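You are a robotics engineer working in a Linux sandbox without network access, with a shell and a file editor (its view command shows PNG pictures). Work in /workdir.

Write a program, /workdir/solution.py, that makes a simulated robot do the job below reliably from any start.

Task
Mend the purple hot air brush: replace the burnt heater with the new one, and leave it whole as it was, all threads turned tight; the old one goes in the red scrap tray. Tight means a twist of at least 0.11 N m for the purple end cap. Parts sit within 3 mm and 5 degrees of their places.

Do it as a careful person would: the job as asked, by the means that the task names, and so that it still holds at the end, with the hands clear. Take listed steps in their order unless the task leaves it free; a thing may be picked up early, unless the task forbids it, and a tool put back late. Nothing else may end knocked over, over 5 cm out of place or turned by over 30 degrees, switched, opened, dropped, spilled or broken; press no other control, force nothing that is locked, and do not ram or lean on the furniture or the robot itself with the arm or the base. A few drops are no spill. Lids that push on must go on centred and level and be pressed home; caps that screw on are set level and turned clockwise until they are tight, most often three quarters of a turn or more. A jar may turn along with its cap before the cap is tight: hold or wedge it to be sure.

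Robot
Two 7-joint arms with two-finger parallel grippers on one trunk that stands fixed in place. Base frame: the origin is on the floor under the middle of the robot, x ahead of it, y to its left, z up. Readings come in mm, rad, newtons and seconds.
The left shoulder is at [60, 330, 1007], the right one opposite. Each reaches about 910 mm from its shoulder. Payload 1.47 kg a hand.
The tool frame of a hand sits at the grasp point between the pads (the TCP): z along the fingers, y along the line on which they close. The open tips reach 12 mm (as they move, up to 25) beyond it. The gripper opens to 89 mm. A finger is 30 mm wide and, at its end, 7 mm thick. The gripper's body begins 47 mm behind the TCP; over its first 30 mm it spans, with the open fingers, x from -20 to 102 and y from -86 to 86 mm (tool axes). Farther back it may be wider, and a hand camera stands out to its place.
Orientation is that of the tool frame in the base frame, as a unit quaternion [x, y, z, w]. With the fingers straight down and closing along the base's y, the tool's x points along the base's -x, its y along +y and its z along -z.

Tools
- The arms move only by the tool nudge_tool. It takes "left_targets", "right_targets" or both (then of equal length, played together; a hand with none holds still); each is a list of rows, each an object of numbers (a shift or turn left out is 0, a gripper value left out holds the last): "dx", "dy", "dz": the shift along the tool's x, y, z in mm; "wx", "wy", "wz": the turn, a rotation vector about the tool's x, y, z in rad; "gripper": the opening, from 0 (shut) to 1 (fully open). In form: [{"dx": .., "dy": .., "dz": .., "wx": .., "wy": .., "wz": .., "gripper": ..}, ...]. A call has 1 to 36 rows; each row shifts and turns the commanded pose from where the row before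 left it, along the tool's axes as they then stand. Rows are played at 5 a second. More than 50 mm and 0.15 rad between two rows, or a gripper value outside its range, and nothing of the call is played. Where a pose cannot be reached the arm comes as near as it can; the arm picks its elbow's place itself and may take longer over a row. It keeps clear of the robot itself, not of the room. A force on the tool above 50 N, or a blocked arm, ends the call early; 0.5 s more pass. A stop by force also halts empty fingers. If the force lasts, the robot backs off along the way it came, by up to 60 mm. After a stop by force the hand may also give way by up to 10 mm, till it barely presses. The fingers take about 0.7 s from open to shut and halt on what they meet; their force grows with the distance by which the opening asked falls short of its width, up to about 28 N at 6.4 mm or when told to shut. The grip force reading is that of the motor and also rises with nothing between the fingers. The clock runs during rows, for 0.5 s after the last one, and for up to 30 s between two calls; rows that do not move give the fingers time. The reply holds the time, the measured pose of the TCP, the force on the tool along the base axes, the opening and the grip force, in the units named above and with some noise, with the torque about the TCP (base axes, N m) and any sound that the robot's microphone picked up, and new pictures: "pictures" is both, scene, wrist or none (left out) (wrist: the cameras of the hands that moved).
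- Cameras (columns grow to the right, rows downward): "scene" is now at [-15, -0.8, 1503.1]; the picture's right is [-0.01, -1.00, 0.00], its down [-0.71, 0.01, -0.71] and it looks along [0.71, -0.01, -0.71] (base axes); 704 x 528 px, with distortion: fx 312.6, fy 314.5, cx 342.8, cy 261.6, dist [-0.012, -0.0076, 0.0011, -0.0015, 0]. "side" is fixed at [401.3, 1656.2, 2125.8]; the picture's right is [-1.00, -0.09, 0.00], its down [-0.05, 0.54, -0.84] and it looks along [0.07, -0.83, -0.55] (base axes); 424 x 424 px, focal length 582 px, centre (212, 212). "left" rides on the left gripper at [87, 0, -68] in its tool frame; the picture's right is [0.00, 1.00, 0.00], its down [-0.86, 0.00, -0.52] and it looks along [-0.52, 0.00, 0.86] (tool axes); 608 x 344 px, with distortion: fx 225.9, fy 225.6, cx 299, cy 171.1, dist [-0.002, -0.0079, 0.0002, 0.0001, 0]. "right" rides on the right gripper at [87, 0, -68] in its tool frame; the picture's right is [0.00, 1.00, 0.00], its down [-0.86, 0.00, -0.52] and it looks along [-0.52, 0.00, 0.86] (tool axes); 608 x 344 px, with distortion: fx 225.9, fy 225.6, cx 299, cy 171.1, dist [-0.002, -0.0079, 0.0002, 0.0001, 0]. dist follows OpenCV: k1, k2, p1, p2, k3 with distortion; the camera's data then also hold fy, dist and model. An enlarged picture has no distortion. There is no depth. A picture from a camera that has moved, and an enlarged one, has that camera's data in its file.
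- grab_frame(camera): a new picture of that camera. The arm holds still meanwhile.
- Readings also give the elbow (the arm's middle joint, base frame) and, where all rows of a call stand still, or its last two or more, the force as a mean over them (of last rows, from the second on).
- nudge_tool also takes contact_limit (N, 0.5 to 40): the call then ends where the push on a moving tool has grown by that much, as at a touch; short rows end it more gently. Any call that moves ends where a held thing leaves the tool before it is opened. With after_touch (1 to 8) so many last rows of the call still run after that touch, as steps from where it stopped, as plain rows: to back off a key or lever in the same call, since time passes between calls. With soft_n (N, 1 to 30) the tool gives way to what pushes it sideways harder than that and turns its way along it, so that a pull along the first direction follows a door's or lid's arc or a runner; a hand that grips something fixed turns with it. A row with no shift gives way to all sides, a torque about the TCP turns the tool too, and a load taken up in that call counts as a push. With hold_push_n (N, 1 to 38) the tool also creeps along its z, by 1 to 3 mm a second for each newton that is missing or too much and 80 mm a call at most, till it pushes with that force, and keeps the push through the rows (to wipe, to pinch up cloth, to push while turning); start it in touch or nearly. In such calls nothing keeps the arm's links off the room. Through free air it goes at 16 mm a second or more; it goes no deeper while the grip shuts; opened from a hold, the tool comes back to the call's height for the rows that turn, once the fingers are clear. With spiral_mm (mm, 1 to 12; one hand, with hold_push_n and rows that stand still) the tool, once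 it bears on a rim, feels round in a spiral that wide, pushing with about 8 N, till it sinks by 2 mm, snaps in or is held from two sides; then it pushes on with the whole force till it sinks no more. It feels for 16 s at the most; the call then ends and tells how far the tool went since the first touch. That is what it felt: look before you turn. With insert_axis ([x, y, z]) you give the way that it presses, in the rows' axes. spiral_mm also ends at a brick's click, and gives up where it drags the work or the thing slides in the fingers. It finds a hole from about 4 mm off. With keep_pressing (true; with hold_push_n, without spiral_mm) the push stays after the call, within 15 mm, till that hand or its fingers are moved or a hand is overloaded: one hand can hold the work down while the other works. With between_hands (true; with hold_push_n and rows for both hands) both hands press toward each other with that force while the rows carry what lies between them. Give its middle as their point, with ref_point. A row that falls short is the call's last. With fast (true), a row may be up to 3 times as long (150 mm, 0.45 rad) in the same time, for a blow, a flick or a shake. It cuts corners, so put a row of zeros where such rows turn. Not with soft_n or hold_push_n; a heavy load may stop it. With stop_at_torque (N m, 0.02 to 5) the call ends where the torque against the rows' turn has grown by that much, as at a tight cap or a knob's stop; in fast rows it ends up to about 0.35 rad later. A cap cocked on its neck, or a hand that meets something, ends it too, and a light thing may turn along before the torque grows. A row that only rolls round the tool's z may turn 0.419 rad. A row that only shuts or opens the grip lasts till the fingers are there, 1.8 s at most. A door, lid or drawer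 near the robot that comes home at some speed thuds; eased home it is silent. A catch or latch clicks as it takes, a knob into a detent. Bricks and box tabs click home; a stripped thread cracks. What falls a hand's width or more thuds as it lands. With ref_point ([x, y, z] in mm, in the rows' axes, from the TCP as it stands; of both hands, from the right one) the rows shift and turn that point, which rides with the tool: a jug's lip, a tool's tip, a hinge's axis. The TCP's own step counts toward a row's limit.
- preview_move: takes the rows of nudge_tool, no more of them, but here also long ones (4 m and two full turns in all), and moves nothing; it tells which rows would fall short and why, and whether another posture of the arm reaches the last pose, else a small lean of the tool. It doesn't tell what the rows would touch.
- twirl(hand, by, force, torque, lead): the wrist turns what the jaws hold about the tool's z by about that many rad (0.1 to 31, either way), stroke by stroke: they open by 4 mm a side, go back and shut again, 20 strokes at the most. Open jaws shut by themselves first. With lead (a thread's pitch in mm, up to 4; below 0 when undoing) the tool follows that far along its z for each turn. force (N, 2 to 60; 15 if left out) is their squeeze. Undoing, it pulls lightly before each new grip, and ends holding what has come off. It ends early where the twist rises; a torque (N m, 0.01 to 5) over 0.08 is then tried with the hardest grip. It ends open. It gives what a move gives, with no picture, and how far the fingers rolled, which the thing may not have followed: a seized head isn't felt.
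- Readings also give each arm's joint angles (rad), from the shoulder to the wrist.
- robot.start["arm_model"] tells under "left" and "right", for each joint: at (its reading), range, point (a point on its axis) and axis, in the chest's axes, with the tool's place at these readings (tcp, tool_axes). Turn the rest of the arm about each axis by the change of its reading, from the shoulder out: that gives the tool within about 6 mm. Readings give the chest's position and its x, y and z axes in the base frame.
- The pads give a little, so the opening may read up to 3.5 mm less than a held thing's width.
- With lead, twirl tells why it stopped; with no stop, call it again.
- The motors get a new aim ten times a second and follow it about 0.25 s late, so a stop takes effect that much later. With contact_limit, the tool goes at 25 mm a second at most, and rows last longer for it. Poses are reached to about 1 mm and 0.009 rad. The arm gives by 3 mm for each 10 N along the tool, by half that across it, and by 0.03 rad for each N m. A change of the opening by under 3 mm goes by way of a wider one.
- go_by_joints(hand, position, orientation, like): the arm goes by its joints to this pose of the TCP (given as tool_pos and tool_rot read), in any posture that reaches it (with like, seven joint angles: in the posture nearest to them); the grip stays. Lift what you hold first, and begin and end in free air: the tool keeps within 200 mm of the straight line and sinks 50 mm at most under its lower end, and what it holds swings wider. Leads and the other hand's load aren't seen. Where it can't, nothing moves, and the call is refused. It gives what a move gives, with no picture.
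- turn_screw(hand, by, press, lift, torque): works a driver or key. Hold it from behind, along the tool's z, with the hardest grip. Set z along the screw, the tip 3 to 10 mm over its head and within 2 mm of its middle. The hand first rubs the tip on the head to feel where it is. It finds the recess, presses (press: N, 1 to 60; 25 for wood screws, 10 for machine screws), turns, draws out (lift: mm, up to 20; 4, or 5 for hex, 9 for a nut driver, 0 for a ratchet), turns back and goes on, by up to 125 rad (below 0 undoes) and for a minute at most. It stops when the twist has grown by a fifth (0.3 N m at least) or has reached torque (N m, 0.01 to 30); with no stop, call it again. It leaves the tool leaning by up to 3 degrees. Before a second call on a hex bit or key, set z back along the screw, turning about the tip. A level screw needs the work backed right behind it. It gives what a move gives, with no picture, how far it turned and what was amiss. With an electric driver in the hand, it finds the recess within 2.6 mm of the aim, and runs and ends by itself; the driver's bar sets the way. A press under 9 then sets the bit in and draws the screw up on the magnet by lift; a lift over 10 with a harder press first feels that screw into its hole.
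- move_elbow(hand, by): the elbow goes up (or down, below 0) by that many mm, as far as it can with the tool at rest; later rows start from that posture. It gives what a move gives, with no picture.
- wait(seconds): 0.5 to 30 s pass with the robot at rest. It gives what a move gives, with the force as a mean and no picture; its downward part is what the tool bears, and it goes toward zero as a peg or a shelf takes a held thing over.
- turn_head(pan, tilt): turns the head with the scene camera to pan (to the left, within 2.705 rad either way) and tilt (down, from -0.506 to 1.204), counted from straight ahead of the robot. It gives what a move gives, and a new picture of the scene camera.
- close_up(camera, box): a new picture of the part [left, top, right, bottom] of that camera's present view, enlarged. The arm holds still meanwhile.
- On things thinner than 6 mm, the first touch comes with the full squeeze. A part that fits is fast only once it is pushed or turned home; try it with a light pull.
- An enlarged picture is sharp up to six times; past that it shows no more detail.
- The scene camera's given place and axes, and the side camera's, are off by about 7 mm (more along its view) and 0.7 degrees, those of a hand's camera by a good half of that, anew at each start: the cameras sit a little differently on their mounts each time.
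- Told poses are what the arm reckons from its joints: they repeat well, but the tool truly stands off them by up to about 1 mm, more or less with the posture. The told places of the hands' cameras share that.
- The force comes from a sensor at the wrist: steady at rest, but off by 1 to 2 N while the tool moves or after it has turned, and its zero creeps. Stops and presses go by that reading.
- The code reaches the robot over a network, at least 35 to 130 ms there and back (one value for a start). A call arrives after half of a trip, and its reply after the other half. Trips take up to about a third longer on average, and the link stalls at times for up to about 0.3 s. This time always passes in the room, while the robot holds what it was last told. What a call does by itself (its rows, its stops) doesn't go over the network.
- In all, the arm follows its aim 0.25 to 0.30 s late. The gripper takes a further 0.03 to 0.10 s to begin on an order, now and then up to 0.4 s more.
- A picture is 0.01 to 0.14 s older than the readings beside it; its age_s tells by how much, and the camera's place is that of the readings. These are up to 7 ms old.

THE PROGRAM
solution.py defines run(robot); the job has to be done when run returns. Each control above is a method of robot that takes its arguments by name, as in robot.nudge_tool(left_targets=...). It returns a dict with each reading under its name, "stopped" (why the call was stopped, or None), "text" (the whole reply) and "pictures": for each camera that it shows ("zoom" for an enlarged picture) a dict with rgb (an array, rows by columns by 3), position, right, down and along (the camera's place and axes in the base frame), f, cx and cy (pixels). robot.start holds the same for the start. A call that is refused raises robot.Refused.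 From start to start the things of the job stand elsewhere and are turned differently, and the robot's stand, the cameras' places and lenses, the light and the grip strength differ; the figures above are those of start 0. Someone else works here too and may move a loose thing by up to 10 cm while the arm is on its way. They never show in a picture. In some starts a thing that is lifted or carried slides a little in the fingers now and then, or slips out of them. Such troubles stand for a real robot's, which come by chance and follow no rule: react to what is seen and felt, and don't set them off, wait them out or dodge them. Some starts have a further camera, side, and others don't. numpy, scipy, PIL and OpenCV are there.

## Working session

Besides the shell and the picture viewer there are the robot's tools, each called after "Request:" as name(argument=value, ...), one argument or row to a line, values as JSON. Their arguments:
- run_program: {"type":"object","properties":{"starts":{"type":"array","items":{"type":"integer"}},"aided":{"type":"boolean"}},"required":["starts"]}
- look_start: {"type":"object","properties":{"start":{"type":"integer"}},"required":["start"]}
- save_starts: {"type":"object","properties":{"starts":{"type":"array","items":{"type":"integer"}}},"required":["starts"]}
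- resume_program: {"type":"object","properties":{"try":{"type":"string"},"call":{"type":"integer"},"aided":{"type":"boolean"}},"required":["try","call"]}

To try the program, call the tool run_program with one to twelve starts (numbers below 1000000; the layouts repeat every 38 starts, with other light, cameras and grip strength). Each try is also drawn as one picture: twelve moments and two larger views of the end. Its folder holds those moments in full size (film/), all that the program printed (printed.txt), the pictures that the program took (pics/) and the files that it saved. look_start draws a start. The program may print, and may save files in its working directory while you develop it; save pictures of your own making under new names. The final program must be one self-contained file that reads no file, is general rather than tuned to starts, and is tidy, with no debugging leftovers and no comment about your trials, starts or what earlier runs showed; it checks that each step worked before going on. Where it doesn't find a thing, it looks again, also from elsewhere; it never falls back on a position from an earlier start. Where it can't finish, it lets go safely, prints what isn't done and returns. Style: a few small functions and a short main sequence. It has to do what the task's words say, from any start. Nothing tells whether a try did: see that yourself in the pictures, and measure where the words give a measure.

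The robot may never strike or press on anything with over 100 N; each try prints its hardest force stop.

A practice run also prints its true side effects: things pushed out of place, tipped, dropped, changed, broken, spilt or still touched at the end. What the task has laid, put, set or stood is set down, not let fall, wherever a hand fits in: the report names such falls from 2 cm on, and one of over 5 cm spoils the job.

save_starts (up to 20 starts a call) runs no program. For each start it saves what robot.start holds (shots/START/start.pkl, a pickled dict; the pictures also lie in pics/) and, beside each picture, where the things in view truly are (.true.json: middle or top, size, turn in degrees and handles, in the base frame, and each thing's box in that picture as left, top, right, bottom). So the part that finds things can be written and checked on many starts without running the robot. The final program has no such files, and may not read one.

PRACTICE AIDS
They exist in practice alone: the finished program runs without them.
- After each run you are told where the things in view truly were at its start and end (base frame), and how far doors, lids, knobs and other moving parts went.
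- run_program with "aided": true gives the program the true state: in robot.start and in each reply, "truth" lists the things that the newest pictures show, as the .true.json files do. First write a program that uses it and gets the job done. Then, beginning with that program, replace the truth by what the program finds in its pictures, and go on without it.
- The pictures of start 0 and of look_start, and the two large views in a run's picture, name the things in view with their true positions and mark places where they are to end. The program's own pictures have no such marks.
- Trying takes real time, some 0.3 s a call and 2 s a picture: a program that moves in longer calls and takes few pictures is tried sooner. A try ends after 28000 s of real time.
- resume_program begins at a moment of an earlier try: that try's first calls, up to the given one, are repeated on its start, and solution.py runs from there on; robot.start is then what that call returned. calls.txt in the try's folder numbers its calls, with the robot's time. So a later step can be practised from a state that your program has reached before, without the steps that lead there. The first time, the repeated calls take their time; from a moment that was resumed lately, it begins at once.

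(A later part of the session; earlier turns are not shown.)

```bash
cd /workdir; sed -n 800,1200p dev/main.py
```

```text
        """Rise clear and go to where the goal lies straight below, with the other hand out of the way."""
        if goal is not hand.home:
            self.rest(next(other for other in self.hands if other is not hand))
        start = self.above(hand, hand.pose)
        if start[2] > hand.pose[2]:
            require(hand.move(start, 15), f"the {hand.side} hand cannot rise")
        for pose in route(hand.pose, self.above(hand, goal), lambda poses: self.clearance(hand, poses)):
            hand.go(pose)

    def rest(self, hand):
        if np.linalg.norm(hand.pose - hand.home) > 10:
            if self.bare is not None:
                self.travel(hand, hand.home)
            if not hand.unwind(hand.home):
                hand.unwind(hand.home + (180, 0, 0, 0, 55))  # a flipped wrist turns back where it is straight
            hand.go(hand.home, contact_limit=15)  # a guarded move also zeroes the force sensor

    def best_pose(self, hand, part, foot, pose_at):
        """The cost and pose of the best heading for handling the part there: roomy, and near the arm's line."""
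        turns = np.arange(-150, 151, 5)
        poses = np.array([pose_at(hand.azimuth(self.rod) + turn) for turn in turns])
        costs = 0.03 * np.abs(turns - self.turn)
        if self.on_rod(foot):
            gaps, clear = np.full(len(poses), MARGIN), self.rod[2] + TIP.length + MARGIN
        else:
            gaps, clear = self.clearance(hand, poses, part), CRUISE
            costs += 0.2 * np.maximum(15 - gaps, 0) ** 2 + part.squat * self.clutter(part, poses)
        spare = np.minimum(hand.spare_reach(poses), hand.spare_reach(poses + (clear + 4 - foot[2]) * RISE))
        costs[(gaps < 3) | (spare < 0)] = np.inf
        return costs.min(), poses[costs.argmin()]

    def choose_grasp(self, part, foot, target):
        """The hand and pose to take the part with, if possible such that it can be brought to the target."""
        usual, backs = (0, (0,)) if part.squat else (20, (0, 9))
        hands, options = self.hands_near(target), []
        for hand, tilt, back in itertools.product(hands, range(-10, usual + 31, 10), backs):
            cost, pose = self.best_pose(hand, part, foot, partial(grasp_pose, part, foot, tilt=tilt, back=back))
            onward, _ = self.best_pose(hand, part, target, partial(grasp_pose, part, target, tilt=tilt, back=back))
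            cost += min(onward, 20) + 0.2 * abs(tilt - usual) + 0.5 * back + 15 * hands.index(hand)
            options.append((cost, hand, pose))
        return cheapest(options, f"no hand can get at the {part.name}")

    def choose_righting(self, part, foot, axis, spots):
        """A hand and a way for it to take the fallen part, and which of its spots to stand the part on."""
        @cache
        def landing(hand, tilt):
            some, rise = spots[hand][::len(spots[hand]) // 12 + 1], max(part.length - 24, fingertips(tilt)) * UP
            costs = [rank + self.best_pose(hand, part, spot, lambda heading: np.r_[spot + rise, heading, tilt])[0]
                     for rank, spot in enumerate(some)]
            return min(costs), some[np.argmin(costs)]
        options = []
        for hand, (held, pose, tilt) in itertools.product(self.hands, righting_grips(part, foot, axis)):
            gap = self.clearance(hand, pose[None], held)[0]
            if gap > 3:
                cost, spot = landing(hand, tilt)
                cost += 0.1 * tilt if tilt != pose[4] else 0.1 * abs(tilt) + 10 * (4 + len(self.tried) + (held != part))
                cost += 50 * sum(np.linalg.norm(pads(held, pose) - pad, axis=1).min() < 12 for pad in self.tried)
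                cost += 1.5 * self.clutter(held, pose) - min(gap, MARGIN)
                options.append((cost, hand, held, pose, tilt, spot))
        return cheapest(options, f"no hand can get at the fallen {part.name}")

    def choose_lying(self, hand, spots, tilt):
        """The pose that lays the load on bare mat, with room to take it again from its upper end."""
        part = hand.load
        poses = np.array([np.r_[spot + fingertips(tilt) * UP, hand.azimuth(spot) + turn, tilt]
                          for spot in spots[::len(spots) // 80 + 1] for turn in range(-135, 136, 15)])
        axes = attitude(poses) @ hand.hold[1]
        bare = self.bare(poses[:, :3] + np.linspace(-axes, axes, 5) * part.length / 2).min(0)
        regrips = np.c_[poses[:, :3] + 0.3 * part.length * axes, bearing(-axes), np.full(len(poses), 55)]
        later = np.max([self.clearance(either, regrips, part) for either in self.hands], axis=0)
        poses[:, :2] -= attitude(poses)[:, :2] @ ((1, part.length / 2) @ hand.hold)
        gaps = np.min([self.clearance(hand, poses + lift * RISE, part) for lift in (0, CRUISE - MAT)], axis=0)
        costs = (np.clip([25 - gaps, 25 - later, 25 + part.radius - bare], 0, 40) ** 2).sum(0)
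        costs += 0.1 * np.linalg.norm(poses - hand.pose, axis=1)
        costs += 500 * sum(np.linalg.norm(poses[:, :3] - pad, axis=1) < 60 for pad in self.tried)
        return cheapest(zip(costs[gaps > 3], poses[gaps > 3]), f"there is no room to lay down the {part.name}")[0]

    # Handling parts

    def pick(self, part, target):
        """Take hold of a part, on the rod or wherever it stands, and free it; gives the hand."""
        threaded = self.on_rod(self.locate(part))
        if threaded and part is CAP:
            return self.unscrew_cap()
        self.sight_rod()
        hand, pose = self.choose_grasp(part, self.feet[part], target)
        hand.open(part.width + SLACK)
        self.travel(hand, pose)
        height = hand.pose[2] - pose[2]
        if not threaded:
            pose = self.centre(hand, part, pose + height * RISE, 10) - height * RISE
        hand.go(pose, 4, contact_limit=6)
        if not threaded:
            self.centre(hand, part, pose, 5)
        hand.close_on(part, self.feet.pop(part))
        require(self.draw_off(hand), f"the {part.name} sticks")
        return hand

    def centre(self, hand, part, pose, spread):
        """Look at a loose part again, for it may have been moved, and shift the hand to match; gives its pose."""
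        foot = self.feet[part]
        offset = self.note(part, hand.camera.find(part, foot, spread)) - foot
        pose = pose + np.r_[offset, 0, 0]
        if np.linalg.norm(pose[:2] - hand.position[:2]) > 1:
            hand.go(pose, contact_limit=6)
        return pose

    def draw_off(self, hand, pull=12):
        """Lift the load, and clear of the rod if it is on it; tells whether it came free."""
        return hand.lift(self.on_rod(hand.foot) * (self.rod[2] + TIP.length + 8 - hand.foot[2]), pull)

    def bring(self, hand, foot):
        """Carry the load until it hangs upright a little over that place."""
        cost, pose = self.best_pose(hand, hand.load, foot, partial(hand.placing, foot))
        require(cost < np.inf, f"the {hand.load.name} cannot be brought to its place in this grip")
        self.travel(hand, pose)
        height = hand.pose[2] - pose[2]
        hand.check_load()
        hand.go(hand.placing(foot + height * UP, pose[3]))
        hand.move(hand.placing(foot + 8 * UP, pose[3]), 4, contact_limit=5)

    def let_go(self, hand):
        part, foot = hand.load, hand.foot
        hand.open(part.width + SLACK)
        self.feet[part] = foot
        hand.go(self.above(hand, hand.pose), 15)

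    def set_down(self, hand, spot):
        part = hand.load
        self.bring(hand, spot)
        stands = hand.lower(25) and (hand.foot[2] < spot[2] + 15 or hand.camera.find(part, spot, 5) is not None)
        require(stands, f"the {part.name} did not come to stand")
        self.let_go(hand)
        return self.note(part, hand.camera.find(part, spot, 12))

    def reach_down(self, hand, part, pose):
        """Go down to about this pose until the hand meets something; gives how far above the pose that is."""
        self.tried.append(pads(part, pose)[0])
        self.travel(hand, pose)
        if hand.move(pose + 8 * RISE, 4, contact_limit=6):
            hand.lower(16)
        return hand.position[2] - pose[2]

    def lay_down(self, hand, spots, tilt):
        """Lay the load on its side at one of the spots; gives its foot and axis."""
        part, pose = hand.load, self.choose_lying(hand, spots, tilt)
        require(self.reach_down(hand, part, pose) < 20, f"something is in the way of the {part.name}")
        hand.open(part.width + SLACK)
        return hand.foot, hand.axes @ hand.hold[1]

    def stand_up(self, part, foot, axis):
        """Set a fallen part upright, after laying it down anew if need be; gives its foot."""
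        self.rest(self.main)
        looks, spots = LYING.get(part, part), {hand: self.free_spots(hand) for hand in self.hands}
        for _ in range(6):
            ends = np.array([foot, foot + part.length * axis])
            views = self.views_from(self.hands_near(foot)[0], ends.mean(0) + 110 * UP, [(-60, 10), (60, 10)], ends, 45)
            foot, axis, match = fit_loose(looks, foot, axis, views, self.mat)
            require(match > SURE * looks.match, f"the {part.name} does not lie where it seemed to")
            if axis[2] > 0.9:
                return self.note(part, foot)
            hand, held, pose, tilt, spot = self.choose_righting(part, foot, axis, spots)
            hand.open(held.width + SLACK)
            if self.reach_down(hand, held, pose) > 11:
                continue
            hand.go(hand.pose + 2.5 * RISE)
            hand.close_on(held, foot, axis)
            if tilt != pose[4] and axis[2] > -0.9:
                return self.set_down(hand, spot)
            foot, axis = self.lay_down(hand, spots[hand], tilt)
        raise Setback(f"the {part.name} cannot be stood up")

    def thread(self, hand):
        """Lower the load over the rod onto its seat, feeling for the hole where it catches."""
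        part = hand.load
        seat = self.seat(part)[2]
        self.bring(hand, self.rod + TIP.length * UP)
        for attempt in range(5):
            if attempt > 1:
                hand.feel_for_hole()
            touched = hand.lower(hand.foot[2] - seat + (14 if attempt else 7), 8 if attempt else 4, 2)
            if hand.latched:
                return
            if hand.foot[2] > seat + 3:
                hand.check_load()
            if hand.foot[2] < seat + 3:
                require(touched, f"the {part.name} did not meet its seat")
                return
        raise Setback(f"the {part.name} does not go onto the rod")

    def stroke(self, hand):
        """The tilt and the two headings between which the hand can turn the cap."""
        for tilt in (0, 10, 20, 30):
            headings = [heading for heading in hand.azimuth(self.rod) + np.arange(-135, 136, 15)
                        if hand.spare_reach(grasp_pose(CAP, self.rod + 12 * UP, heading, tilt)) > 0]
            if len(headings) > 6:
                return tilt, headings[0], headings[-1]
        raise Setback("the end cap is out of reach")

    def cap_grips(self, direction):
        """Grip the cap again and again; gives the poses to turn it to, anticlockwise for direction 1."""
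        hand, foot = self.main, self.locate(CAP)
        tilt, *ends = self.stroke(hand)
        first, last = ends[::direction]
        hand.open(CAP.width + SLACK)
        self.travel(hand, grasp_pose(CAP, foot, np.mean(ends), tilt + 10))
        hand.go(grasp_pose(CAP, foot + 4 * UP, np.mean(ends), tilt), 4, contact_limit=6)
        for _ in range(int(7 * 360 / np.ptp(ends))):
            foot = np.r_[foot[:2], self.note(CAP, hand.camera.find(CAP, foot, 4, 3))[2]]
            hand.go(grasp_pose(CAP, foot + 2 * UP, first, tilt), fast=True)
            hand.close_on(CAP, foot)
            yield hand.pose + (last - first) * (TURN + PITCH / 360 * RISE)
            hand.open(CAP.width + SLACK)
        raise Setback("the end cap turns without end")

    def unscrew_cap(self):
        """Turn the cap until it lifts off; gives the hand that holds it."""
        hand = self.main
        for pose in self.cap_grips(1):
            hand.move(pose, fast=True)
            if self.draw_off(hand, 6):
                del self.feet[CAP]
                return hand

    def tighten_cap(self):
        """Run the cap down, and wring it tight."""
        hand = self.main
        for strokes, pose in enumerate(self.cap_grips(-1)):
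            if not hand.move(pose, hold_push_n=4, stop_at_torque=TIGHT / 2) and hand.wring(pose[3]) > TIGHT:
                require(strokes > 1, "the end cap jams at the start of its thread")
                return

    # The steps

    def empty(self, hand):
        """Put what the hand holds on the mat, unless it is fast."""
        if not self.draw_off(hand, 6):
            self.let_go(hand)
        elif -40 < hand.upright < 75 and not hand.hold[1, 1]:
            self.set_down(hand, self.free_spots(hand)[0])
        else:
            self.lay_down(hand, self.free_spots(hand), (hand.upright + 25) % 90 - 25)

    def clear_hands(self):
        """Empty the hands and take them away; one that is stuck leaves straight upward."""
        for hand in self.hands:
            try:
                if hand.load:
                    self.empty(hand)
                self.rest(hand)
            except Stuck:
                hand.move(np.r_[hand.pose[:2], THREAD + 220, hand.pose[3:]], 5, contact_limit=10)
                if hand.position[2] > THREAD + 120:
                    hand.unwind(hand.home)
                raise

    def survey(self):
        """Find the brush and the mat, and calibrate the cameras on the end cap."""
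        self.rod = self.find_brush()
        self.bare = self.find_mat()
        self.feet = {part: self.seat(part) for part in (CAP, BARREL, DIFFUSER, SLEEVE, BURNT)}
        cap = see(CAP, self.rod, self.views_from(self.main, self.rod + 90 * UP, [(0, 35)], self.rod, 90), 66, 6)
        require(cap is not None, "the end cap is not where the head saw it")
        self.shift_rod(np.r_[cap[:2], THREAD])
        attitudes = (0, 35), (-90, 0), (0, 0), (90, 0)
        for hand, doubt in zip(self.hands_near(self.rod), (20, 0.7)):
            views = self.views_from(hand, self.rod + 72 * UP, attitudes, self.rod + 12 * UP, 36)
            cap = hand.camera.calibrate(views, self.rod, doubt)
            if hand is self.main:
                self.shift_rod(cap)
        self.rest(hand)
        self.head.calibrate([self.head.look_at(CAP, self.rod, 40)], self.rod, 0.3, 66)
        self.bare = self.find_mat()

    def take_off(self, part):
        spot = self.free_spots(self.main)[0]
        if self.on_rod(self.locate(part)):
            self.set_down(self.pick(part, spot), spot)

    def scrap(self, part):
        if not self.in_tray(part):
            tray = self.find_tray()
            self.set_down(self.pick(part, tray), tray)
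            require(self.in_tray(part), f"the {part.name} is not in the tray")

    def put_on(self, part):
        hand = self.pick(part, self.seat(part))
        self.thread(hand)
        if part is HEATER:
            hand.press_home()
        self.let_go(hand)
        foot = self.note(part, self.find_on_rod(part))
        require(np.linalg.norm(foot - self.seat(part)) < 4, f"the {part.name} is not on its seat")
        if part is CAP:
            self.tighten_cap()

    def give_up(self):
        """Put what the hands hold down where they are, and raise them."""
        for hand in self.hands:
            with suppress(Setback, self.robot.Refused):
                if hand.load:
                    hand.lower(hand.foot[2] - TABLE)
                    self.let_go(hand)

    def persist(self, step, *parts):
        """Try a step until it works, each time with empty hands and from other sides; tells whether it did."""
        for self.turn in (0, 0, 0, 60, -60, 0, 90, -90, 30, -30):
            try:
                self.clear_hands()
                step(*parts)
                return True
            except (Setback, self.robot.Refused) as reason:
                print(f"Setback: {reason}.")
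        return False


def describe(step, *parts):
    return " ".join([step.__name__.replace("_", " "), *(f"the {part.name}" for part in parts)])


def run(robot):
    bench = Bench(robot)
    steps = [(bench.survey,), (bench.locate, HEATER),
             *((bench.take_off, part) for part in (CAP, BARREL, DIFFUSER, SLEEVE)),
             (bench.scrap, BURNT),
             *((bench.put_on, part) for part in (HEATER, SLEEVE, DIFFUSER, BARREL, CAP))]
    while steps and bench.persist(*steps[0]):
        steps.pop(0)
    if not bench.persist(bench.clear_hands):
        steps.append((bench.clear_hands,))
        bench.give_up()
    print("Not done: " + "; ".join(describe(*step) for step in steps) + "." if steps else "The brush is mended.")
```

```bash
cd /workdir; ls runs/039_start542 runs/039_start542/film; ls runs/039_start542/pics | wc -l; cat dev/b.sh dev/s.sh dev/s2.sh dev/c.sh; cat dev/hooks.py; cat dev/x7.py; cat dev/x8.py
```

```text
runs/039_start542:
calls.txt
film.png
printed.txt
solution.py
0
#!/bin/bash
cd /workdir; cat dev/main.py dev/hooks.py $@ > solution.py; python3 -c "import solution"
#!/bin/bash
for d in /workdir/runs/$1_*; do echo "== ${d##*_start} sp$(grep -c spiral $d/printed.txt)" $(grep -E "^(Setback|Not done|The brush|CRASH)" $d/printed.txt | sed 's/Setback: //; s/The brush is mended/OK/' | cut -c1-70 | uniq -c | sed -E 's/^ +1 //; s/^ +//' | tr '\n' '|'); done
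#!/bin/bash
/workdir/dev/s.sh $1 | sed 's/air diffuser/D/g; s/end cap/C/g; s/bristle barrel/B/g; s/mica sleeve/S/g; s/new heater/H/g; s/the //g; s/does not lie where it seemed to/ghost/g; s/, / /g; s/[][()]//g; s/\.|/|/g; s/|X/\n   X/g'
#!/bin/bash
sed -E "s/ +/ /g; s/\[ /[/g; s/ \]/]/g; s/ q \[[^]]*\]//; s/nudge //; s/contact_limit/cl/; s/STOP stopped in row ([0-9]+).{0,93}/STOP\1/; s/'//g" | cut -c1-${1:-150}


# ---- development logging ----
import pickle, time, traceback
np.set_printoptions(precision=1, suppress=True, linewidth=200)
LOG = dict(pics=[], fits=[]); NOW = [0.0]; TRUE = {}
NAMES = {'end cap': 'purple end cap'}
class Spy:
    def __init__(s, r): s._r = r; s.start = r.start; s.Refused = r.Refused
    def __getattr__(s, name):
        f = getattr(s._r, name)
        def call(**kw):
            r = f(**kw)
            NOW[0] = r.get('time_s', NOW[0])
            if 'zoom' in r.get('pictures', {}):
                p = r['pictures']['zoom']; p['id'] = len(LOG['pics']); p['cam'] = kw['camera']; p['t'] = NOW[0]
                p['truth'] = {t['name']: t for t in r.pop('truth', [])}
                LOG['pics'].append(dict(p, rgb=cv2.imencode('.png', p['rgb'])[1]))
            side = kw.get('hand') or next((k[:-8] for k in kw if k.endswith('_targets')), None)
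            if side:
                opts = {k: v for k, v in kw.items() if not isinstance(v, list) and k != 'hand'}
                extra = [l for l in r['text'].split('\n') if not l.startswith(('left', 'right', 'chest', 'head ', 'time_s', 'truth', 'stopped in'))]
                e = Rotation.from_quat(r[side + '_tool_rot']).as_euler('xyz', degrees=True)
                print(f"  m[{NOW[0]}] {side[0]} {name[:5]} n{len(kw.get(side + '_targets', []))}", opts or '', np.r_[r[side + '_tool_pos'], e[2], -e[1]], 'F', np.array(r[side + '_contact_force']), 'Tz', r[side + '_torque'][2], 'w', r[side + '_gripper_width'], 'q', np.array(r[side + '_joint angles']), 'STOP ' + r['stopped'][:110] if r['stopped'] else '', extra or '')
            return r
        return call
_fit = fit
def fit(part, foot, axis, views, freedoms, hinge=EY):
    t = time.process_time(); out = _fit(part, foot, axis, views, freedoms, hinge)
    tr = views[-1].picture.get('truth', {}).get(NAMES.get(part.name, part.name))
    err = '' if not tr else f"err {out[0] + out[1] * part.length / 2 - tr['centre']} tilt {tr['tilt']} yaw {tr['yaw']}"
    ids = [v.picture['id'] for v in views]
    print(f" f{len(LOG['fits'])} {part.name} {views[0].picture['cam'][0]}{ids} k{len(freedoms)}", out[0], 'd', out[0] - foot, 'lean %.1f' % np.degrees(np.arccos(min(1, out[1] @ axis / np.linalg.norm(axis) ** 2))), 's %.2f' % out[2], err)
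    LOG['fits'].append(dict(part=part.name, foot=foot, axis=axis, ids=ids, cams=[(v.eye, v.axes) for v in views], freedoms=freedoms, hinge=hinge, out=out))
    return out
def wrap(cls, name, show=False):
    f = getattr(cls, name)
    def g(s, *a, **k):
        if not show: print(f"S[{NOW[0]}] {name}", [x.name for x in a if isinstance(x, Part)])
        out = f(s, *a, **k)
        if show: print(f" r {name}", show(s, out))
        return out
    g.__name__ = name; setattr(cls, name, g)
for n in 'survey unscrew_cap take_off scrap put_on tighten_cap search stand_up thread set_down'.split(): wrap(Bench, n)
for n in 'find_tray'.split(): wrap(Bench, n, lambda s, o: (o, LOG['pics'][-1]['truth'].get('scrap', {}).get('top')))
wrap(Bench, 'choose_grasp', lambda s, o: (o[0].side, o[1]))
wrap(Hand, 'lift', lambda s, o: o)
wrap(Camera, 'calibrate', lambda s, o: (s.name, o, s.mount_error * [1, 1, 1, 573, 573, 573]))
_run = run
def run(robot):
    try: _run(Spy(robot))
    except Exception: print('CRASH', traceback.format_exc())
    pickle.dump(LOG, open('log.pkl', 'wb')); print('END', NOW[0], 'cpu', round(time.process_time()), ' ' * 2500)

wrap(Bench, 'choose_righting', lambda s, o: (o[0].side, o[1].width, *o[2:]))
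wrap(Hand, 'wring', lambda s, o: o)
wrap(Bench, 'choose_lying', lambda s, o: o)
wrap(Bench, 'reach_down', lambda s, o: round(o, 1))

wrap(Bench, 'choose_righting', lambda s, o: (o[0].side, o[1].width, *o[2:]))
def _run(robot):
    b = Bench(robot); b.persist(b.survey); tray = b.find_tray()
    rng = np.random.default_rng(int(robot.start['left_tool_pos'][0] * 10))
    b.persist(b.locate, HEATER)
    for p in (CAP, BARREL, DIFFUSER, SLEEVE):
        b.persist(b.take_off, p)
    b.persist(b.scrap, BURNT)
    def show(tag):
        t = b.head.look_at(CAP, b.rod - 200 * UP, 400).picture['truth'].get(NAMES.get(part.name, part.name))
        print('Setback:', tag, t and (np.round(t['centre'] - b.rod * (1, 1, 0)).astype(int).tolist(), t['tilt']))
    def drop():
        for _ in range(10000):
            spot = rng.uniform(b.mat[0] + (60, 90, 0), b.mat[1] - (70, 110, 0))
            if 80 < np.linalg.norm((spot - b.rod)[:2]) < 220 and np.linalg.norm(spot - tray) > 110 and all(np.linalg.norm((spot - f)[:2]) > 60 for p, f in b.feet.items() if p is not part): break
        hand = b.pick(part, spot)
        if part.squat:
            b.travel(hand, np.r_[spot + 110 * UP, hand.azimuth(spot) + rng.uniform(-50, 50), rng.uniform(55, 75)])
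        else:
            b.bring(hand, spot + 25 * UP)
            pose = hand.pose; pose[4] += 36 * rng.choice([-1, 1]); pose[3] += rng.uniform(-20, 20)
            hand.move(pose)
        hand.open(part.width + SLACK)
    fails = 0
    parts = [CAP, DIFFUSER, BARREL, SLEEVE, HEATER]
    for n in rng.permutation(5):
        part = parts[n]
        b.tried = []
        if not b.persist(drop): continue
        b.persist(b.clear_hands); show('X ' + part.name)
        ok = b.persist(b.locate, part)
        b.persist(b.clear_hands); show('->')
        fails += not ok
        if fails > 1: break
wrap(Bench, 'choose_lying', lambda s, o: o)
wrap(Bench, 'reach_down', lambda s, o: round(o, 1))ls: cannot access 'runs/039_start542/film': No such file or directory
ls: cannot access 'runs/039_start542/pics': No such file or directory
```

View /workdir/runs/039_start542/film.png

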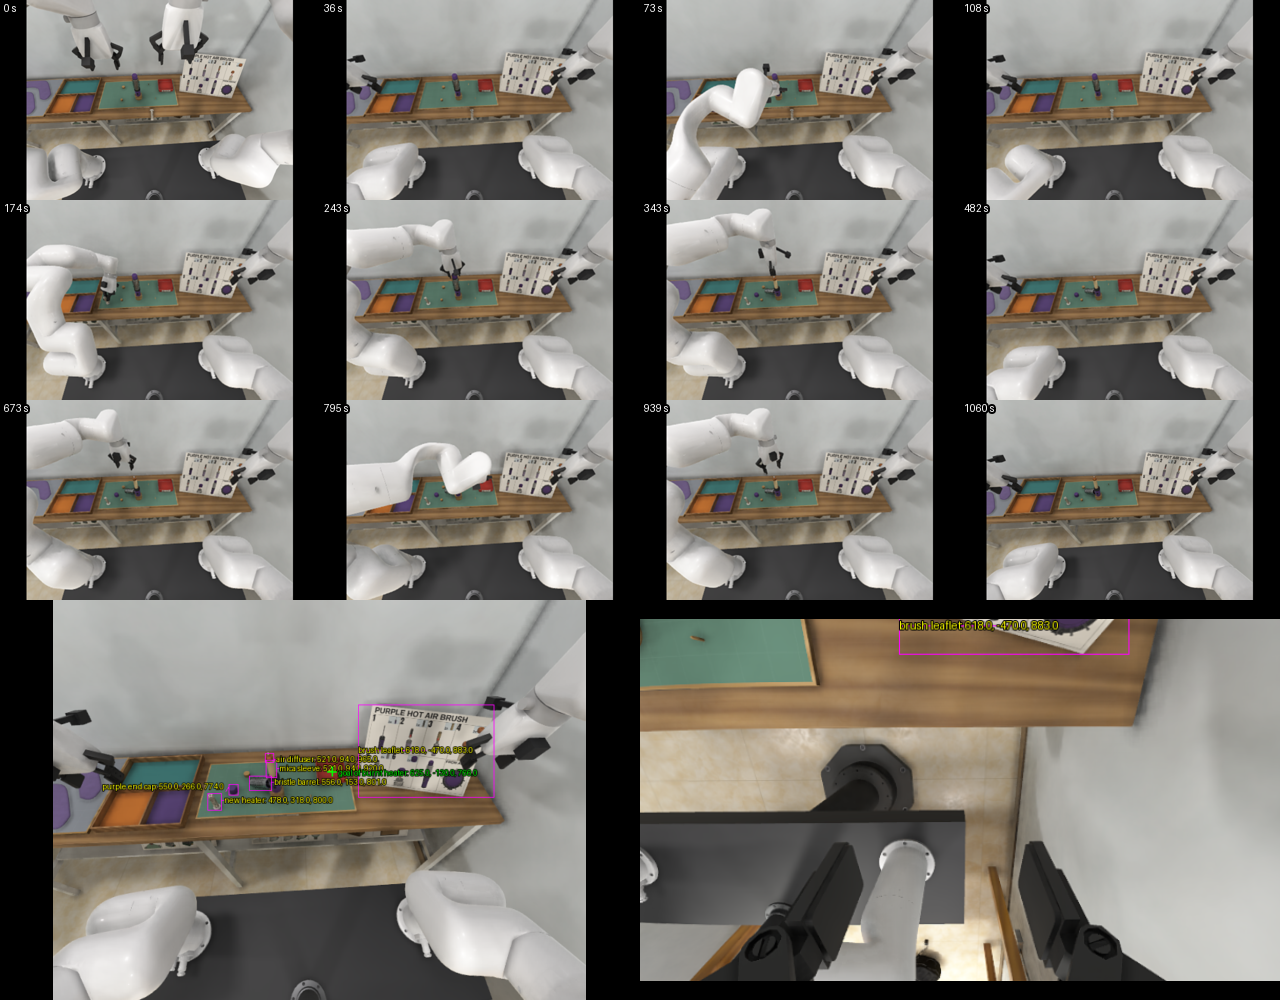

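```bash
cd /workdir; grep -n -E "Setback|^S\[" runs/039_start542/printed.txt | cut -c1-140 | head -70
```

```text
5:S[8.4] survey []
38:S[59.4] search ['new heater']
62:S[87.3] search ['new heater']
81:S[91.1] stand_up ['new heater']
110:S[157.4] set_down []
125:S[185.3] take_off ['end cap']
126:S[185.3] unscrew_cap []
165:S[250.8] set_down []
181:S[279.4] take_off ['bristle barrel']
195:S[308.6] set_down []
201:Setback: the bristle barrel slipped out of the fingers.
206:S[323.8] take_off ['bristle barrel']
207:S[323.8] search ['bristle barrel']
221:S[347.7] search ['bristle barrel']
242:S[368.3] stand_up ['bristle barrel']
259:Setback: the bristle barrel does not lie where it seemed to.
263:S[412.8] take_off ['bristle barrel']
264:S[412.8] search ['bristle barrel']
279:S[436.8] search ['bristle barrel']
292:S[440.3] stand_up ['bristle barrel']
309:Setback: the bristle barrel does not lie where it seemed to.
313:S[483.7] take_off ['bristle barrel']
314:S[483.7] search ['bristle barrel']
328:S[509.8] search ['bristle barrel']
345:S[514.1] stand_up ['bristle barrel']
378:Setback: the fingers missed the bristle barrel.
384:S[597.5] take_off ['bristle barrel']
385:S[597.5] search ['bristle barrel']
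400:S[622.1] search ['bristle barrel']
421:S[641.2] stand_up ['bristle barrel']
439:Setback: the bristle barrel does not lie where it seemed to.
443:S[689.3] take_off ['bristle barrel']
444:S[689.3] search ['bristle barrel']
459:S[712.5] search ['bristle barrel']
472:S[716.1] stand_up ['bristle barrel']
489:Setback: the bristle barrel does not lie where it seemed to.
493:S[754.3] take_off ['bristle barrel']
494:S[754.3] search ['bristle barrel']
509:S[778.6] search ['bristle barrel']
526:S[782.1] stand_up ['bristle barrel']
547:Setback: the bristle barrel does not lie where it seemed to.
553:S[833.3] take_off ['bristle barrel']
554:S[833.3] search ['bristle barrel']
568:S[856.6] search ['bristle barrel']
589:S[875.1] stand_up ['bristle barrel']
606:Setback: the bristle barrel does not lie where it seemed to.
610:S[915.7] take_off ['bristle barrel']
611:S[915.7] search ['bristle barrel']
626:S[939.1] search ['bristle barrel']
639:S[942.4] stand_up ['bristle barrel']
656:Setback: the bristle barrel does not lie where it seemed to.
660:S[981.7] take_off ['bristle barrel']
661:S[981.7] search ['bristle barrel']
676:S[1007.1] search ['bristle barrel']
693:S[1010.7] stand_up ['bristle barrel']
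712:Setback: the bristle barrel does not lie where it seemed to.
```

```bash
cd /workdir; for r in 033 034 035 036 037 038 039; do echo "#### $r"; dev/s2.sh $r 2>/dev/null | cut -c1-200 | head -14; done 2>&1 | head -110
```

```text
#### 033
== 342 sp0 X C 13 50 774 0|-> 13 50 774 0
   X H 62 52 800 0|-> 62 52 800 0
   X B 84 220 787 90|-> -44 228 812 0
   X S 0 163 775 90|S cannot be stood up|-> 34 160 800 0|there is no room for hand
   X D 29 -128 775 90|8 D ghost|-> 29 -128 775 90|
== 343 sp0 X D 136 -5 769 0|-> 136 -5 769 0
   X S 56 -116 775 90|left hand was stopped on its way|15 row 1 steps farther than a row can; nothing moved|-> 109 227 978 0|24 row 1 steps farther than a row can; nothing moved|
== 344 sp0 X C -335 -84 12 180|8 C is nowhere in sight|-> -336 -84 12 180
   X D 168 -107 775 90|8 D ghost|-> 168 -107 775 90
   X H 89 -19 800 0|-> 89 -19 800 0
   X S 90 68 775 90|-> -40 231 800 0
   X B 203 300 783 104|4 B ghost|fingers missed B|3 B ghost|-> 203 300 783 104|
== 345 sp0 X D 155 -61 769 180|8 D ghost|-> -32 -183 775 90
   X H 63 113 800 0|-> 63 113 800 0
#### 034
== 380 sp0 X B 55 202 787 90|-> 136 76 812 0|there is no clear way for hand
   X D 99 153 776 42|8 D is nowhere in sight|-> 99 153 776 42
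   X C 32 100 774 180|-> -41 233 774 0
   X S 51 -107 775 90|-> 30 179 800 180
   X H 21 -130 773 93|-> -43 -225 800 0|
== 381 sp0 C slipped out of fingers
   X H 47 -91 773 93|there is no room for hand|-> -46 -234 800 0
   X D 79 -112 769 0|-> 79 -112 769 0
   X S 86 40 775 90|-> -46 176 800 180|there is no room for hand
   X C -42 -14 774 180|8 no hand can get at fallen C|-> -42 -14 774 180
   X B 125 25 787 90|8 no hand can get at fallen B|-> 125 25 787 90|
== 382 sp0 X C -45 65 779 90|16 there is no clear way for hand|-> -46 66 887 90|32 there is no clear way for hand|
== 384 sp0 X S 63 -107 775 90|S ghost|S cannot be stood up|-> -23 87 800 0
   X C -122 23 762 0|-> -122 23 762 0
#### 035
== 421 sp0 6 B did not come to stand|C is not where it should be|OK|
== 423 sp0 OK|
== 425 sp0 C is not where it should be|2 left hand was stopped on its way|OK|
== 427 sp0 OK|
== 428 sp0 OK|
== 429 sp0 OK|
== 430 sp0 OK|
== 431 sp1 OK|
== 432 sp0 OK|
== 433 sp0 OK|
== 435 sp0 OK|
== 437 sp0 C slipped out of fingers|OK|
#### 036
== 20 sp0 B slipped out of fingers|B cannot be stood up|B ghost|7 no hand can get at fallen B|Not done: take off B; take off D; take|
== 21 sp0 C slipped out of fingers|B slipped out of fingers|OK|
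== 22 sp0 OK|
== 23 sp0 OK|
== 24 sp0 D slipped out of fingers|OK|
== 25 sp0 OK|
== 26 sp0 OK|
== 27 sp1 C is not where it should be|OK|
== 456 sp0 OK|
== 457 sp0 OK|
== 458 sp1 B slipped out of fingers|OK|
== 460 sp0 OK|
#### 037
== 494 sp0 X S 107 31 775 90|9 no hand can get at fallen S|fingers missed S|-> -12 -112 775 90
   X B 111 23 787 90|6 no hand can get at fallen B|-> 34 190 812 0
   X H 18 -126 773 93|something is in way of left hand|fingers missed H|something is in way of left hand|fingers missed H|H ghost|-> -54 95 800 0
   X D 41 56 769 0|-> 41 56 769 0
   X C 153 -147 779 90|-> -47 228 774 0|
== 496 sp0 X H 101 -54 800 0|-> 101 -54 800 0
   X C 14 152 779 90|-> -33 243 774 0
   X S 44 88 775 90|-> -43 100 800 180
   X D 135 113 775 90|2 fingers missed D|-> 49 260 769 0
   X B 89 94 787 90|-> 47 174 812 0|
== 499 sp0 C slipped out of fingers
   X H 95 66 773 93|fingers missed H|-> -43 96 800 0
   X B 44 87 787 90|B is not where it should be|-> 52 225 812 0
   X C -371 -72 63 90|4 C ghost|C is nowhere in sight|2 C ghost|2 no hand can get at fallen C|C ghost|-> -371 -72 63 90
#### 038
== 494 sp0 X S -13 94 775 90|-> -40 -231 800 0
   X B 42 311 783 90|10 fingers missed B|-> 44 301 786 90
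   X H 21 -129 773 93|-> 31 176 800 0|D is not where it should be
   X D 11 43 769 180|10 no hand can get at fallen D|-> 11 43 769 180|
== 504 sp0 X D 127 -29 769 0|-> 127 -29 769 0
   X H 55 -93 773 93|-> -43 -228 800 0|there is no clear way for hand
   X S 64 -105 775 90|-> -54 -113 800 180
   X C 24 171 779 90|-> -36 227 774 0
   X B 118 47 787 90|-> 34 171 812 0|
== 505 sp0 D is not where it should be|9 no hand can get at D
   X B 40 -114 812 0|-> 40 -114 812 0
   X S 105 -86 774 90|10 no hand can get at fallen S|-> 105 -86 774 90
   X C 249 181 762 180|4 C ghost|no hand can get at fallen C|5 C ghost|-> 249 181 762 180|
== 506 sp0 C is not where it should be
#### 039
== 134 sp0 OK|
== 172 sp0 OK|
== 20 sp0 OK|
== 538 sp0 OK|
== 540 sp0 C slipped out of fingers|D slipped out of fingers|OK|
== 542 sp0 B slipped out of fingers|2 B ghost|fingers missed B|6 B ghost|Not done: take off B; take off D; take|
== 543 sp0 OK|
== 545 sp0 B slipped out of fingers|OK|
== 548 sp0 OK|
== 550 sp0 OK|
== 557 sp0 OK|
== 558 sp0 OK|
```

```bash
cd /workdir; sed -n 181,259p runs/039_start542/printed.txt | dev/c.sh 170
```

```text
S[279.4] take_off [bristle barrel]
 m[280.7] l n1 [320. 430.3 1120.9 0.1 9.9] F [0.1 -0.1 0.] Tz 0.0 w 79.5 
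 m[284.8] l n13 [520. 90.3 1048. -87.5 0.2] F [0.2 0.2 -0.2] Tz 0.02 w 79.5 
 m[290.1] l n18 [519.9 90.2 1047. 32.5 0.1] F [0.1 -0.1 -0.2] Tz 0.01 w 79.5 
 f60 rods thread l[45, 46] k3 [520.4 89.9 977.1] d [0.6 -0.1 1.] lean 0.0 s 0.71 
 r choose_grasp (left, array([520.4, 89.9, 957.1, -27.5, 20.]))
 m[291.7] l n1 [519.9 90.2 1047.1 32.5 0.1] F [0.2 0. -0.2] Tz 0.01 w 62.7 
 m[294.6] l n10 [519.9 89.8 1033. -27.5 20.] F [0.1 0.2 -0.2] Tz -0.01 w 62.7 
 m[299.1] l n19 {cl: 6} [521.4 89.3 959.4 -27.6 20.1] F [-0.1 -0.3 0.1] Tz 0.01 w 62.7 
 m[300.0] l n1 {cl: 6} [520.4 89.9 956. -27.6 19.7] F [-0.1 0. 0.3] Tz 0.0 w 62.7 
 m[301.8] l n1 [520.5 89.8 957. -27.6 19.9] F [-0.1 0.2 2.6] Tz -0.01 w 47.7 
 m[303.5] l n5 {cl: 12} [520.5 90.3 964.2 -27.6 19.7] F [0.1 0.1 -0.9] Tz -0.02 w 47.7 
 m[308.6] l n22 {cl: 12} [520.4 89.4 1072.9 -27.6 19.9] F [-0.2 0.1 -0.7] Tz 0.01 w 47.7 
 r lift True
S[308.6] set_down []
 m[309.7] l n2 [520.4 89.2 1087.7 -27.6 19.9] F [-0.1 0.1 -0.6] Tz 0.0 w 47.7 
 m[313.1] l n1 [520.1 104.2 1084.1 -28.2 15.4] F [-0.4 -3.4 -0.1] Tz 0.02 w 47.7 
 m[314.0] l n1 [520.1 105.3 1083.8 -27.7 14.7] F [0.2 -2.7 0.3] Tz 0.02 w 47.7 
 m[315.4] l n7 [551.7 172.4 1041.8 -27.8 15.7] F [0.4 -0.3 0.7] Tz 0.03 w 0.0 STOP4d: pop, thud]
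 m[316.9] l n1 [551.5 173.7 1040. -28. 15.7] F [-0.2 -0.2 0.2] Tz 0.01 w 63.2 
Setback: the bristle barrel slipped out of the fingers.
 m[320.2] l n9 [321.5 430.9 1118.2 -0.2 9.8] F [-0.1 -0.2 0.2] Tz 0.02 w 63.2 
 m[321.9] l n1 [319.1 431.3 1120.5 0.2 9.9] F [0.3 -0.2 -0.1] Tz 0.01 w 63.2 
 m[322.9] l go_by n0 [320.2 429.7 1120.4 0.2 9.9] F [0.1 0. 0.] Tz 0.01 w 63.2 
 m[323.8] l n1 {cl: 15} [320.1 430.2 1119.7 -0.3 10.4] F [0. 0.2 0.] Tz 0.02 w 63.2 
S[323.8] take_off [bristle barrel]
S[323.8] search [bristle barrel]
 m[325.4] l n1 [320. 429.8 1119.4 -0.3 10.4] F [-0.1 0. 0.] Tz 0.01 w 80.0 
 m[327.3] l n6 [399. 240.3 1055.9 -4.9 34.8] F [0. 0.3 -0.1] Tz -0.02 w 80.0 
 m[328.7] l n1 [399.1 240.3 1056. -4.9 35.] F [-0.1 0.1 0.2] Tz -0.01 w 80.0 
 m[330.4] l n5 [340.1 89.7 1056.7 -0.7 35.2] F [-0.1 0.3 0.5] Tz -0.02 w 80.0 
 m[331.8] l n1 [340.1 89.7 1056.6 -0.6 35.2] F [-0.2 0. 0.1] Tz 0.0 w 80.0 
 m[334.1] l n8 [500.9 319.9 1056.7 -1.3 34.8] F [-0.2 -0.2 0.2] Tz 0.02 w 80.0 
 m[335.5] l n1 [500.6 320. 1056.7 -1.3 34.8] F [-0.3 0.3 0.] Tz -0.02 w 80.0 
 m[338.2] l n10 [400.1 -29.2 1056.5 3.3 35.1] F [-0.2 0.6 -0.1] Tz -0.06 w 80.0 
 m[339.8] l n1 [399.5 -29.9 1056.4 3.2 35.1] F [-0.3 0.1 0.] Tz -0.01 w 80.0 
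 m[343.3] l n14 [520.5 89.4 1048.7 -87.7 0.2] F [0.3 -0.3 -0.2] Tz -0.01 w 80.0 
 m[347.7] l n18 [519.5 89.1 1048.9 32.5 0.] F [0. -0.1 0.] Tz 0.01 w 80.0 
 f61 rods thread l[52, 53] k3 [520.8 94. 977.5] d [0.4 4.2 -1.6] lean 0.0 s 0.58 
 f62 bristle barrel l[52, 53] k3 [524.4 96. 879.5] d [3.6 1.9 -4.] lean 0.0 s 0.17 
S[347.7] search [bristle barrel]
 m[349.1] l n1 [520. 89.6 1048.9 32.4 0.] F [-0.2 -0.1 0.] Tz 0.0 w 80.0 
 m[351.6] l n8 [400.4 243.9 1057.3 -4.1 35.1] F [-0.3 -0.2 -0.3] Tz 0.02 w 80.0 
 f63 bristle barrel l[55] k3 [554. 106. 785.5] d [8.2 4. 0.] lean 3.7 s 0.21 
 f64 bristle barrel l[55] k3 [579.4 194.7 785.5] d [2.7 -2.4 0.] lean 4.3 s 0.27 
 f65 bristle barrel l[56] k3 [547.7 102.4 785.5] d [-12.2 0.4 0.] lean 5.6 s 0.26 
 f66 bristle barrel l[56] k3 [563.8 200.5 785.5] d [-13.5 0.1 0.] lean 0.3 s 0.21 
 f67 bristle barrel l[57] k3 [541.6 102.1 785.5] d [-0.3 0.1 0.] lean 3.8 s 0.27 
 f68 bristle barrel l[57] k3 [579.4 194.8 785.5] d [-6.3 2.9 0.] lean 3.8 s 0.28 
 f69 bristle barrel l[58] k3 [585.2 191.9 785.5] d [-0.7 -6.1 0.] lean 4.3 s 0.23 
 f70 bristle barrel l[58] k3 [546.5 102.9 785.5] d [-1.9 -2.4 0.] lean 5.5 s 0.15 
 m[366.6] l n1 [400.4 243.8 1057.4 -3.9 34.9] F [-0.1 0. 0.1] Tz 0.0 w 80.0 
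 m[368.3] l n5 [340.1 93.4 1056.6 -0.7 35.2] F [-0.2 0. 0.] Tz 0.0 w 80.0 
 f71 bristle barrel l[60] k3 [558.6 166.5 785.5] d [-7.3 0.5 0.] lean 3.1 s 0.30 
 f72 bristle barrel l[60] k3 [541.7 67.7 785.5] d [-13.7 1.2 0.] lean 3.8 s 0.30 
 f73 bristle barrel l[61] k3 [562.1 285.8 785.5] d [-3.8 -10.2 0.] lean 2.8 s 0.36 
 f74 bristle barrel l[61] k3 [472.6 330.5 785.5] d [0.7 0.2 0.] lean 2.8 s 0.26 
 f75 bristle barrel l[62] k3 [566.4 164.2 785.5] d [-1.4 -3.8 0.] lean 0.2 s 0.24 
 f76 bristle barrel l[62] k3 [538. 70.1 785.5] d [7.6 -5.2 0.] lean 5.2 s 0.22 
 f77 bristle barrel l[63] k3 [573.5 212.1 785.5] d [3.6 0.1 0.] lean 6.2 s 0.19 
 f78 bristle barrel l[63] k3 [587.7 113.1 785.5] d [14.4 1.1 0.] lean 6.3 s 0.19 
S[368.3] stand_up [bristle barrel]
 m[388.9] l n9 [319. 430.2 1119.6 -0.1 10.1] F [-0.3 -0.1 -0.1] Tz 0.01 w 80.0 
 m[390.3] l go_by n0 [319.7 430.2 1119.5 -0.1 10.1] F [-0.1 0. -0.1] Tz 0.01 w 80.0 
 m[391.1] l n1 {cl: 15} [320.6 430.1 1120.5 -0.1 10.1] F [0.1 0. -0.1] Tz -0.01 w 80.0 
 m[392.5] l n1 [320.6 430.2 1120.5 -0.1 10.1] F [0.2 0.1 -0.1] Tz 0.01 w 80.0 
 m[395.2] l n10 [516.1 305.9 895. -63.2 9.8] F [0.2 0.2 0.3] Tz -0.01 w 80.0 
 m[399.7] l n18 [516.3 306.4 895.4 57.2 9.8] F [-0.2 -0.2 0.1] Tz 0.01 w 80.0 
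 f79 bristle barrel l[66, 67] k4 [570.1 274.1 784.4] d [8. -11.7 -1.1] lean 3.7 s 0.12 
 f80 bristle barrel l[66, 67] k4 [570.7 287.9 796.4] d [9.2 1.8 3.5] lean 4.9 s 0.10 
 f81 bristle barrel l[66, 67] k4 [554.4 274.7 792.7] d [-7.2 -11.3 14.6] lean 5.6 s 0.12 
 f82 bristle barrel l[66, 67] k4 [567.5 283.8 813.4] d [7.3 -2.8 13.5] lean 1.3 s 0.11 
 f83 bristle barrel l[66, 67] k4 [555.9 271.5 785.9] d [-4.2 -15.1 14.7] lean 1.0 s 0.13 
 f84 bristle barrel l[66, 67] k4 [471.8 302.8 783.] d [1.9 -21.7 -2.5] lean 3.1 s 0.09 
 f85 bristle barrel l[66, 67] k4 [469.5 301.2 808.8] d [-0.9 -23.1 15.9] lean 4.3 s 0.11 
 f86 bristle barrel l[66, 67] k4 [478.4 318.8 788.5] d [8. -5.6 10.4] lean 3.7 s 0.09 
 f87 bristle barrel l[66, 67] k4 [466. 298.6 814.2] d [-5.8 -25.2 14.3] lean 6.6 s 0.13 
 f88 bristle barrel l[66, 67] k4 [482.2 317.1 769.6] d [10.3 -6.7 -1.6] lean 7.0 s 0.07 
Setback: the bristle barrel does not lie where it seemed to.
```

```bash
cd /workdir; sed -n 328,380p runs/039_start542/printed.txt | dev/c.sh 170
```

```text
S[509.8] search [bristle barrel]
 m[511.1] l n1 [520.4 93.6 1049.2 32.8 -0.3] F [0.1 -0.2 -0.2] Tz 0.0 w 80.0 
 m[514.1] l n7 [401.6 -26.3 1057.1 3.9 35.1] F [0. 0.3 0.] Tz -0.01 w 80.0 
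 f114 bristle barrel l[93] k3 [529.5 340.5 785.5] d [-0.4 -3.6 0.] lean 3.1 s 0.45 
 f115 bristle barrel l[93] k3 [429.5 338.8 785.5] d [-0.6 1.8 0.] lean 3.1 s 0.39 
 f116 bristle barrel l[94] k3 [331.5 -168.7 785.5] d [-0.4 5.3 0.] lean 0.0 s 0.48 
 f117 bristle barrel l[94] k3 [431.4 -167.4 785.5] d [-0.5 6.6 0.] lean 1.1 s 0.34 
 f118 bristle barrel l[94] k3 [331.5 -179.1 773.5] d [1.2 -0.4 0.] lean 0.3 s 0.46 
 f119 bristle barrel l[94] k3 [431.3 -171.8 773.5] d [1.1 7. 0.] lean 0.8 s 0.34 
 f120 bristle barrel l[95] k3 [331.6 -169.5 785.5] d [-0.3 -15.6 0.] lean 0.1 s 0.48 
 f121 bristle barrel l[95] k3 [431.5 -141.4 785.5] d [-0.4 12.6 0.] lean 0.2 s 0.32 
 f122 bristle barrel l[95] k3 [331.5 -172.9 773.5] d [1.3 -14.8 0.] lean 0.9 s 0.47 
 f123 bristle barrel l[95] k3 [431.5 -171.5 773.5] d [1.2 -13.4 0.] lean 0.9 s 0.34 
 f124 bristle barrel l[96] k3 [365.6 145.2 785.5] d [-2.3 1.2 0.] lean 1.5 s 0.18 
 f125 bristle barrel l[96] k3 [336.8 52. 785.5] d [6.4 0.7 0.] lean 5.9 s 0.17 
 f126 bristle barrel l[96] k3 [362.8 151.3 773.5] d [-2.4 3.3 0.] lean 5.8 s 0.13 
 f127 bristle barrel l[96] k3 [336. 54.5 773.5] d [8.2 -0.8 0.] lean 6.0 s 0.15 
S[514.1] stand_up [bristle barrel]
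 m[537.8] l n12 [320.5 429.2 1120.6 -0.1 10.1] F [0.3 0.1 -0.4] Tz -0.01 w 80.0 
 m[540.3] l go_by n0 [320. 429.7 1120.1 -0.1 10.2] F [0. -0.2 -0.1] Tz 0.01 w 80.0 
 m[541.2] l n1 {cl: 15} [319.3 430.8 1120.2 0.4 9.8] F [0.2 0.1 -0.2] Tz -0.01 w 80.0 
 m[542.5] r n1 [320.1 -429.4 1120.5 0. 10.1] F [0. 0.2 0.1] Tz -0.01 w 80.0 
 m[547.2] r n8 [310.7 -178.2 953.5 0.9 10.2] F [0.1 0.4 0.2] Tz -0.01 w 80.0 
 m[548.8] r n4 [382.3 -168.5 896. -23.5 10.1] F [0.3 0.1 0.8] Tz -0.01 w 80.0 
 m[549.9] r n1 [382. -168.5 895.7 -23.4 10.2] F [-0.2 0.1 0.4] Tz -0.01 w 80.0 
 f128 bristle barrel r[99, 100] k4 [331.8 -184. 786.8] d [0.3 -15.3 1.3] lean 1.2 s 0.33 
 f129 bristle barrel r[99, 100] k4 [332.7 -175.3 805.4] d [0.6 -6.6 12.5] lean 0.5 s 0.30 
 f130 bristle barrel r[99, 100] k4 [334.1 -192. 775.2] d [2.1 -23.2 -2.9] lean 5.6 s 0.23 
 f131 bristle barrel r[99, 100] k4 [332.6 -172.2 809.2] d [-1. -3.5 9.4] lean 3.5 s 0.23 
 f132 bristle barrel r[99, 100] k4 [337.7 -191.8 781.1] d [4.1 -23.1 9.9] lean 4.3 s 0.20 
 f133 bristle barrel r[99, 100] k4 [432.5 -176.1 801.7] d [1. -7.3 16.2] lean 0.2 s 0.27 
 f134 bristle barrel r[99, 100] k4 [434.9 -172.3 782.6] d [3.9 -3.5 -10.3] lean 0.2 s 0.20 
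 f135 bristle barrel r[99, 100] k4 [431.4 -176.2 789.9] d [0.5 -7.4 11.8] lean 1.4 s 0.24 
 f136 bristle barrel r[99, 100] k4 [433.1 -175. 802.4] d [3.7 -6.2 2.6] lean 1.7 s 0.15 
 f137 bristle barrel r[99, 100] k4 [428.1 -169. 781.1] d [-1.3 -0.3 9.9] lean 5.4 s 0.20 
 r choose_righting (left, 47, array([352. , -183.6, 793.9, 1.2, 20.]), 20, array([623.1, 317.9, 762.]))
 m[562.0] l n1 [319.7 430.6 1120.2 0.2 9.6] F [0. 0.2 -0.2] Tz 0.0 w 63.2 
 m[566.0] r n4 [313.9 -177. 924. 2.6 10.2] F [-0.1 0.2 0.4] Tz -0.02 w 80.0 
 m[567.1] r n2 [287.8 -211.4 953.7 5.7 10.1] F [0. 0.7 0.4] Tz -0.03 w 80.0 
 m[569.3] r n7 [319.8 -431. 1119.5 0.1 9.8] F [0. 0.3 0.2] Tz -0.01 w 80.0 
 m[570.2] r go_by n0 [319.8 -430.5 1119.4 0.2 9.8] F [0. 0. 0.4] Tz 0.0 w 80.0 
 m[571.2] r n1 {cl: 15} [320.2 -429.1 1120.5 -0.3 10.3] F [-0.2 -0.2 0.1] Tz 0.01 w 80.0 
 m[575.3] l n17 [351.5 -182.9 891. 1.3 19.7] F [0.1 0.2 0.1] Tz 0.0 w 63.2 
 m[576.2] l n1 [352. -183.7 893.3 0.7 20.2] F [-0.3 0.1 -0.2] Tz -0.02 w 63.2 
 m[581.5] l n23 {cl: 6} [351.3 -183.8 802. 1.4 20.2] F [0.1 -0.3 0.3] Tz 0.01 w 63.2 
 m[584.4] l n11 {cl: 3.5} [351.2 -183.7 786.1 1.3 20.2] F [0. 0.1 -0.2] Tz 0.01 w 63.2 
 r reach_down -7.8
 m[585.2] l n1 [351.2 -183.4 788.4 1.3 20.2] F [0.1 0.3 -0.3] Tz -0.02 w 63.2 
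 m[586.9] l n1 [351.4 -183.6 788.6 1.3 20.2] F [0. 0.4 -0.3] Tz -0.02 w 0.0 
 m[588.2] l n1 [351.3 -183.6 788.6 1.3 20.2] F [0. 0.3 -0.3] Tz -0.01 w 63.2 
Setback: the fingers missed the bristle barrel.
 m[590.5] l n8 [351. -183.1 893.6 1.3 20.2] F [0. -0.1 -0.2] Tz 0.01 w 63.2 
 m[594.8] l n17 [321.2 430.8 1118.3 -0.2 10.] F [0.3 0. -0.3] Tz 0.0 w 63.2 
```

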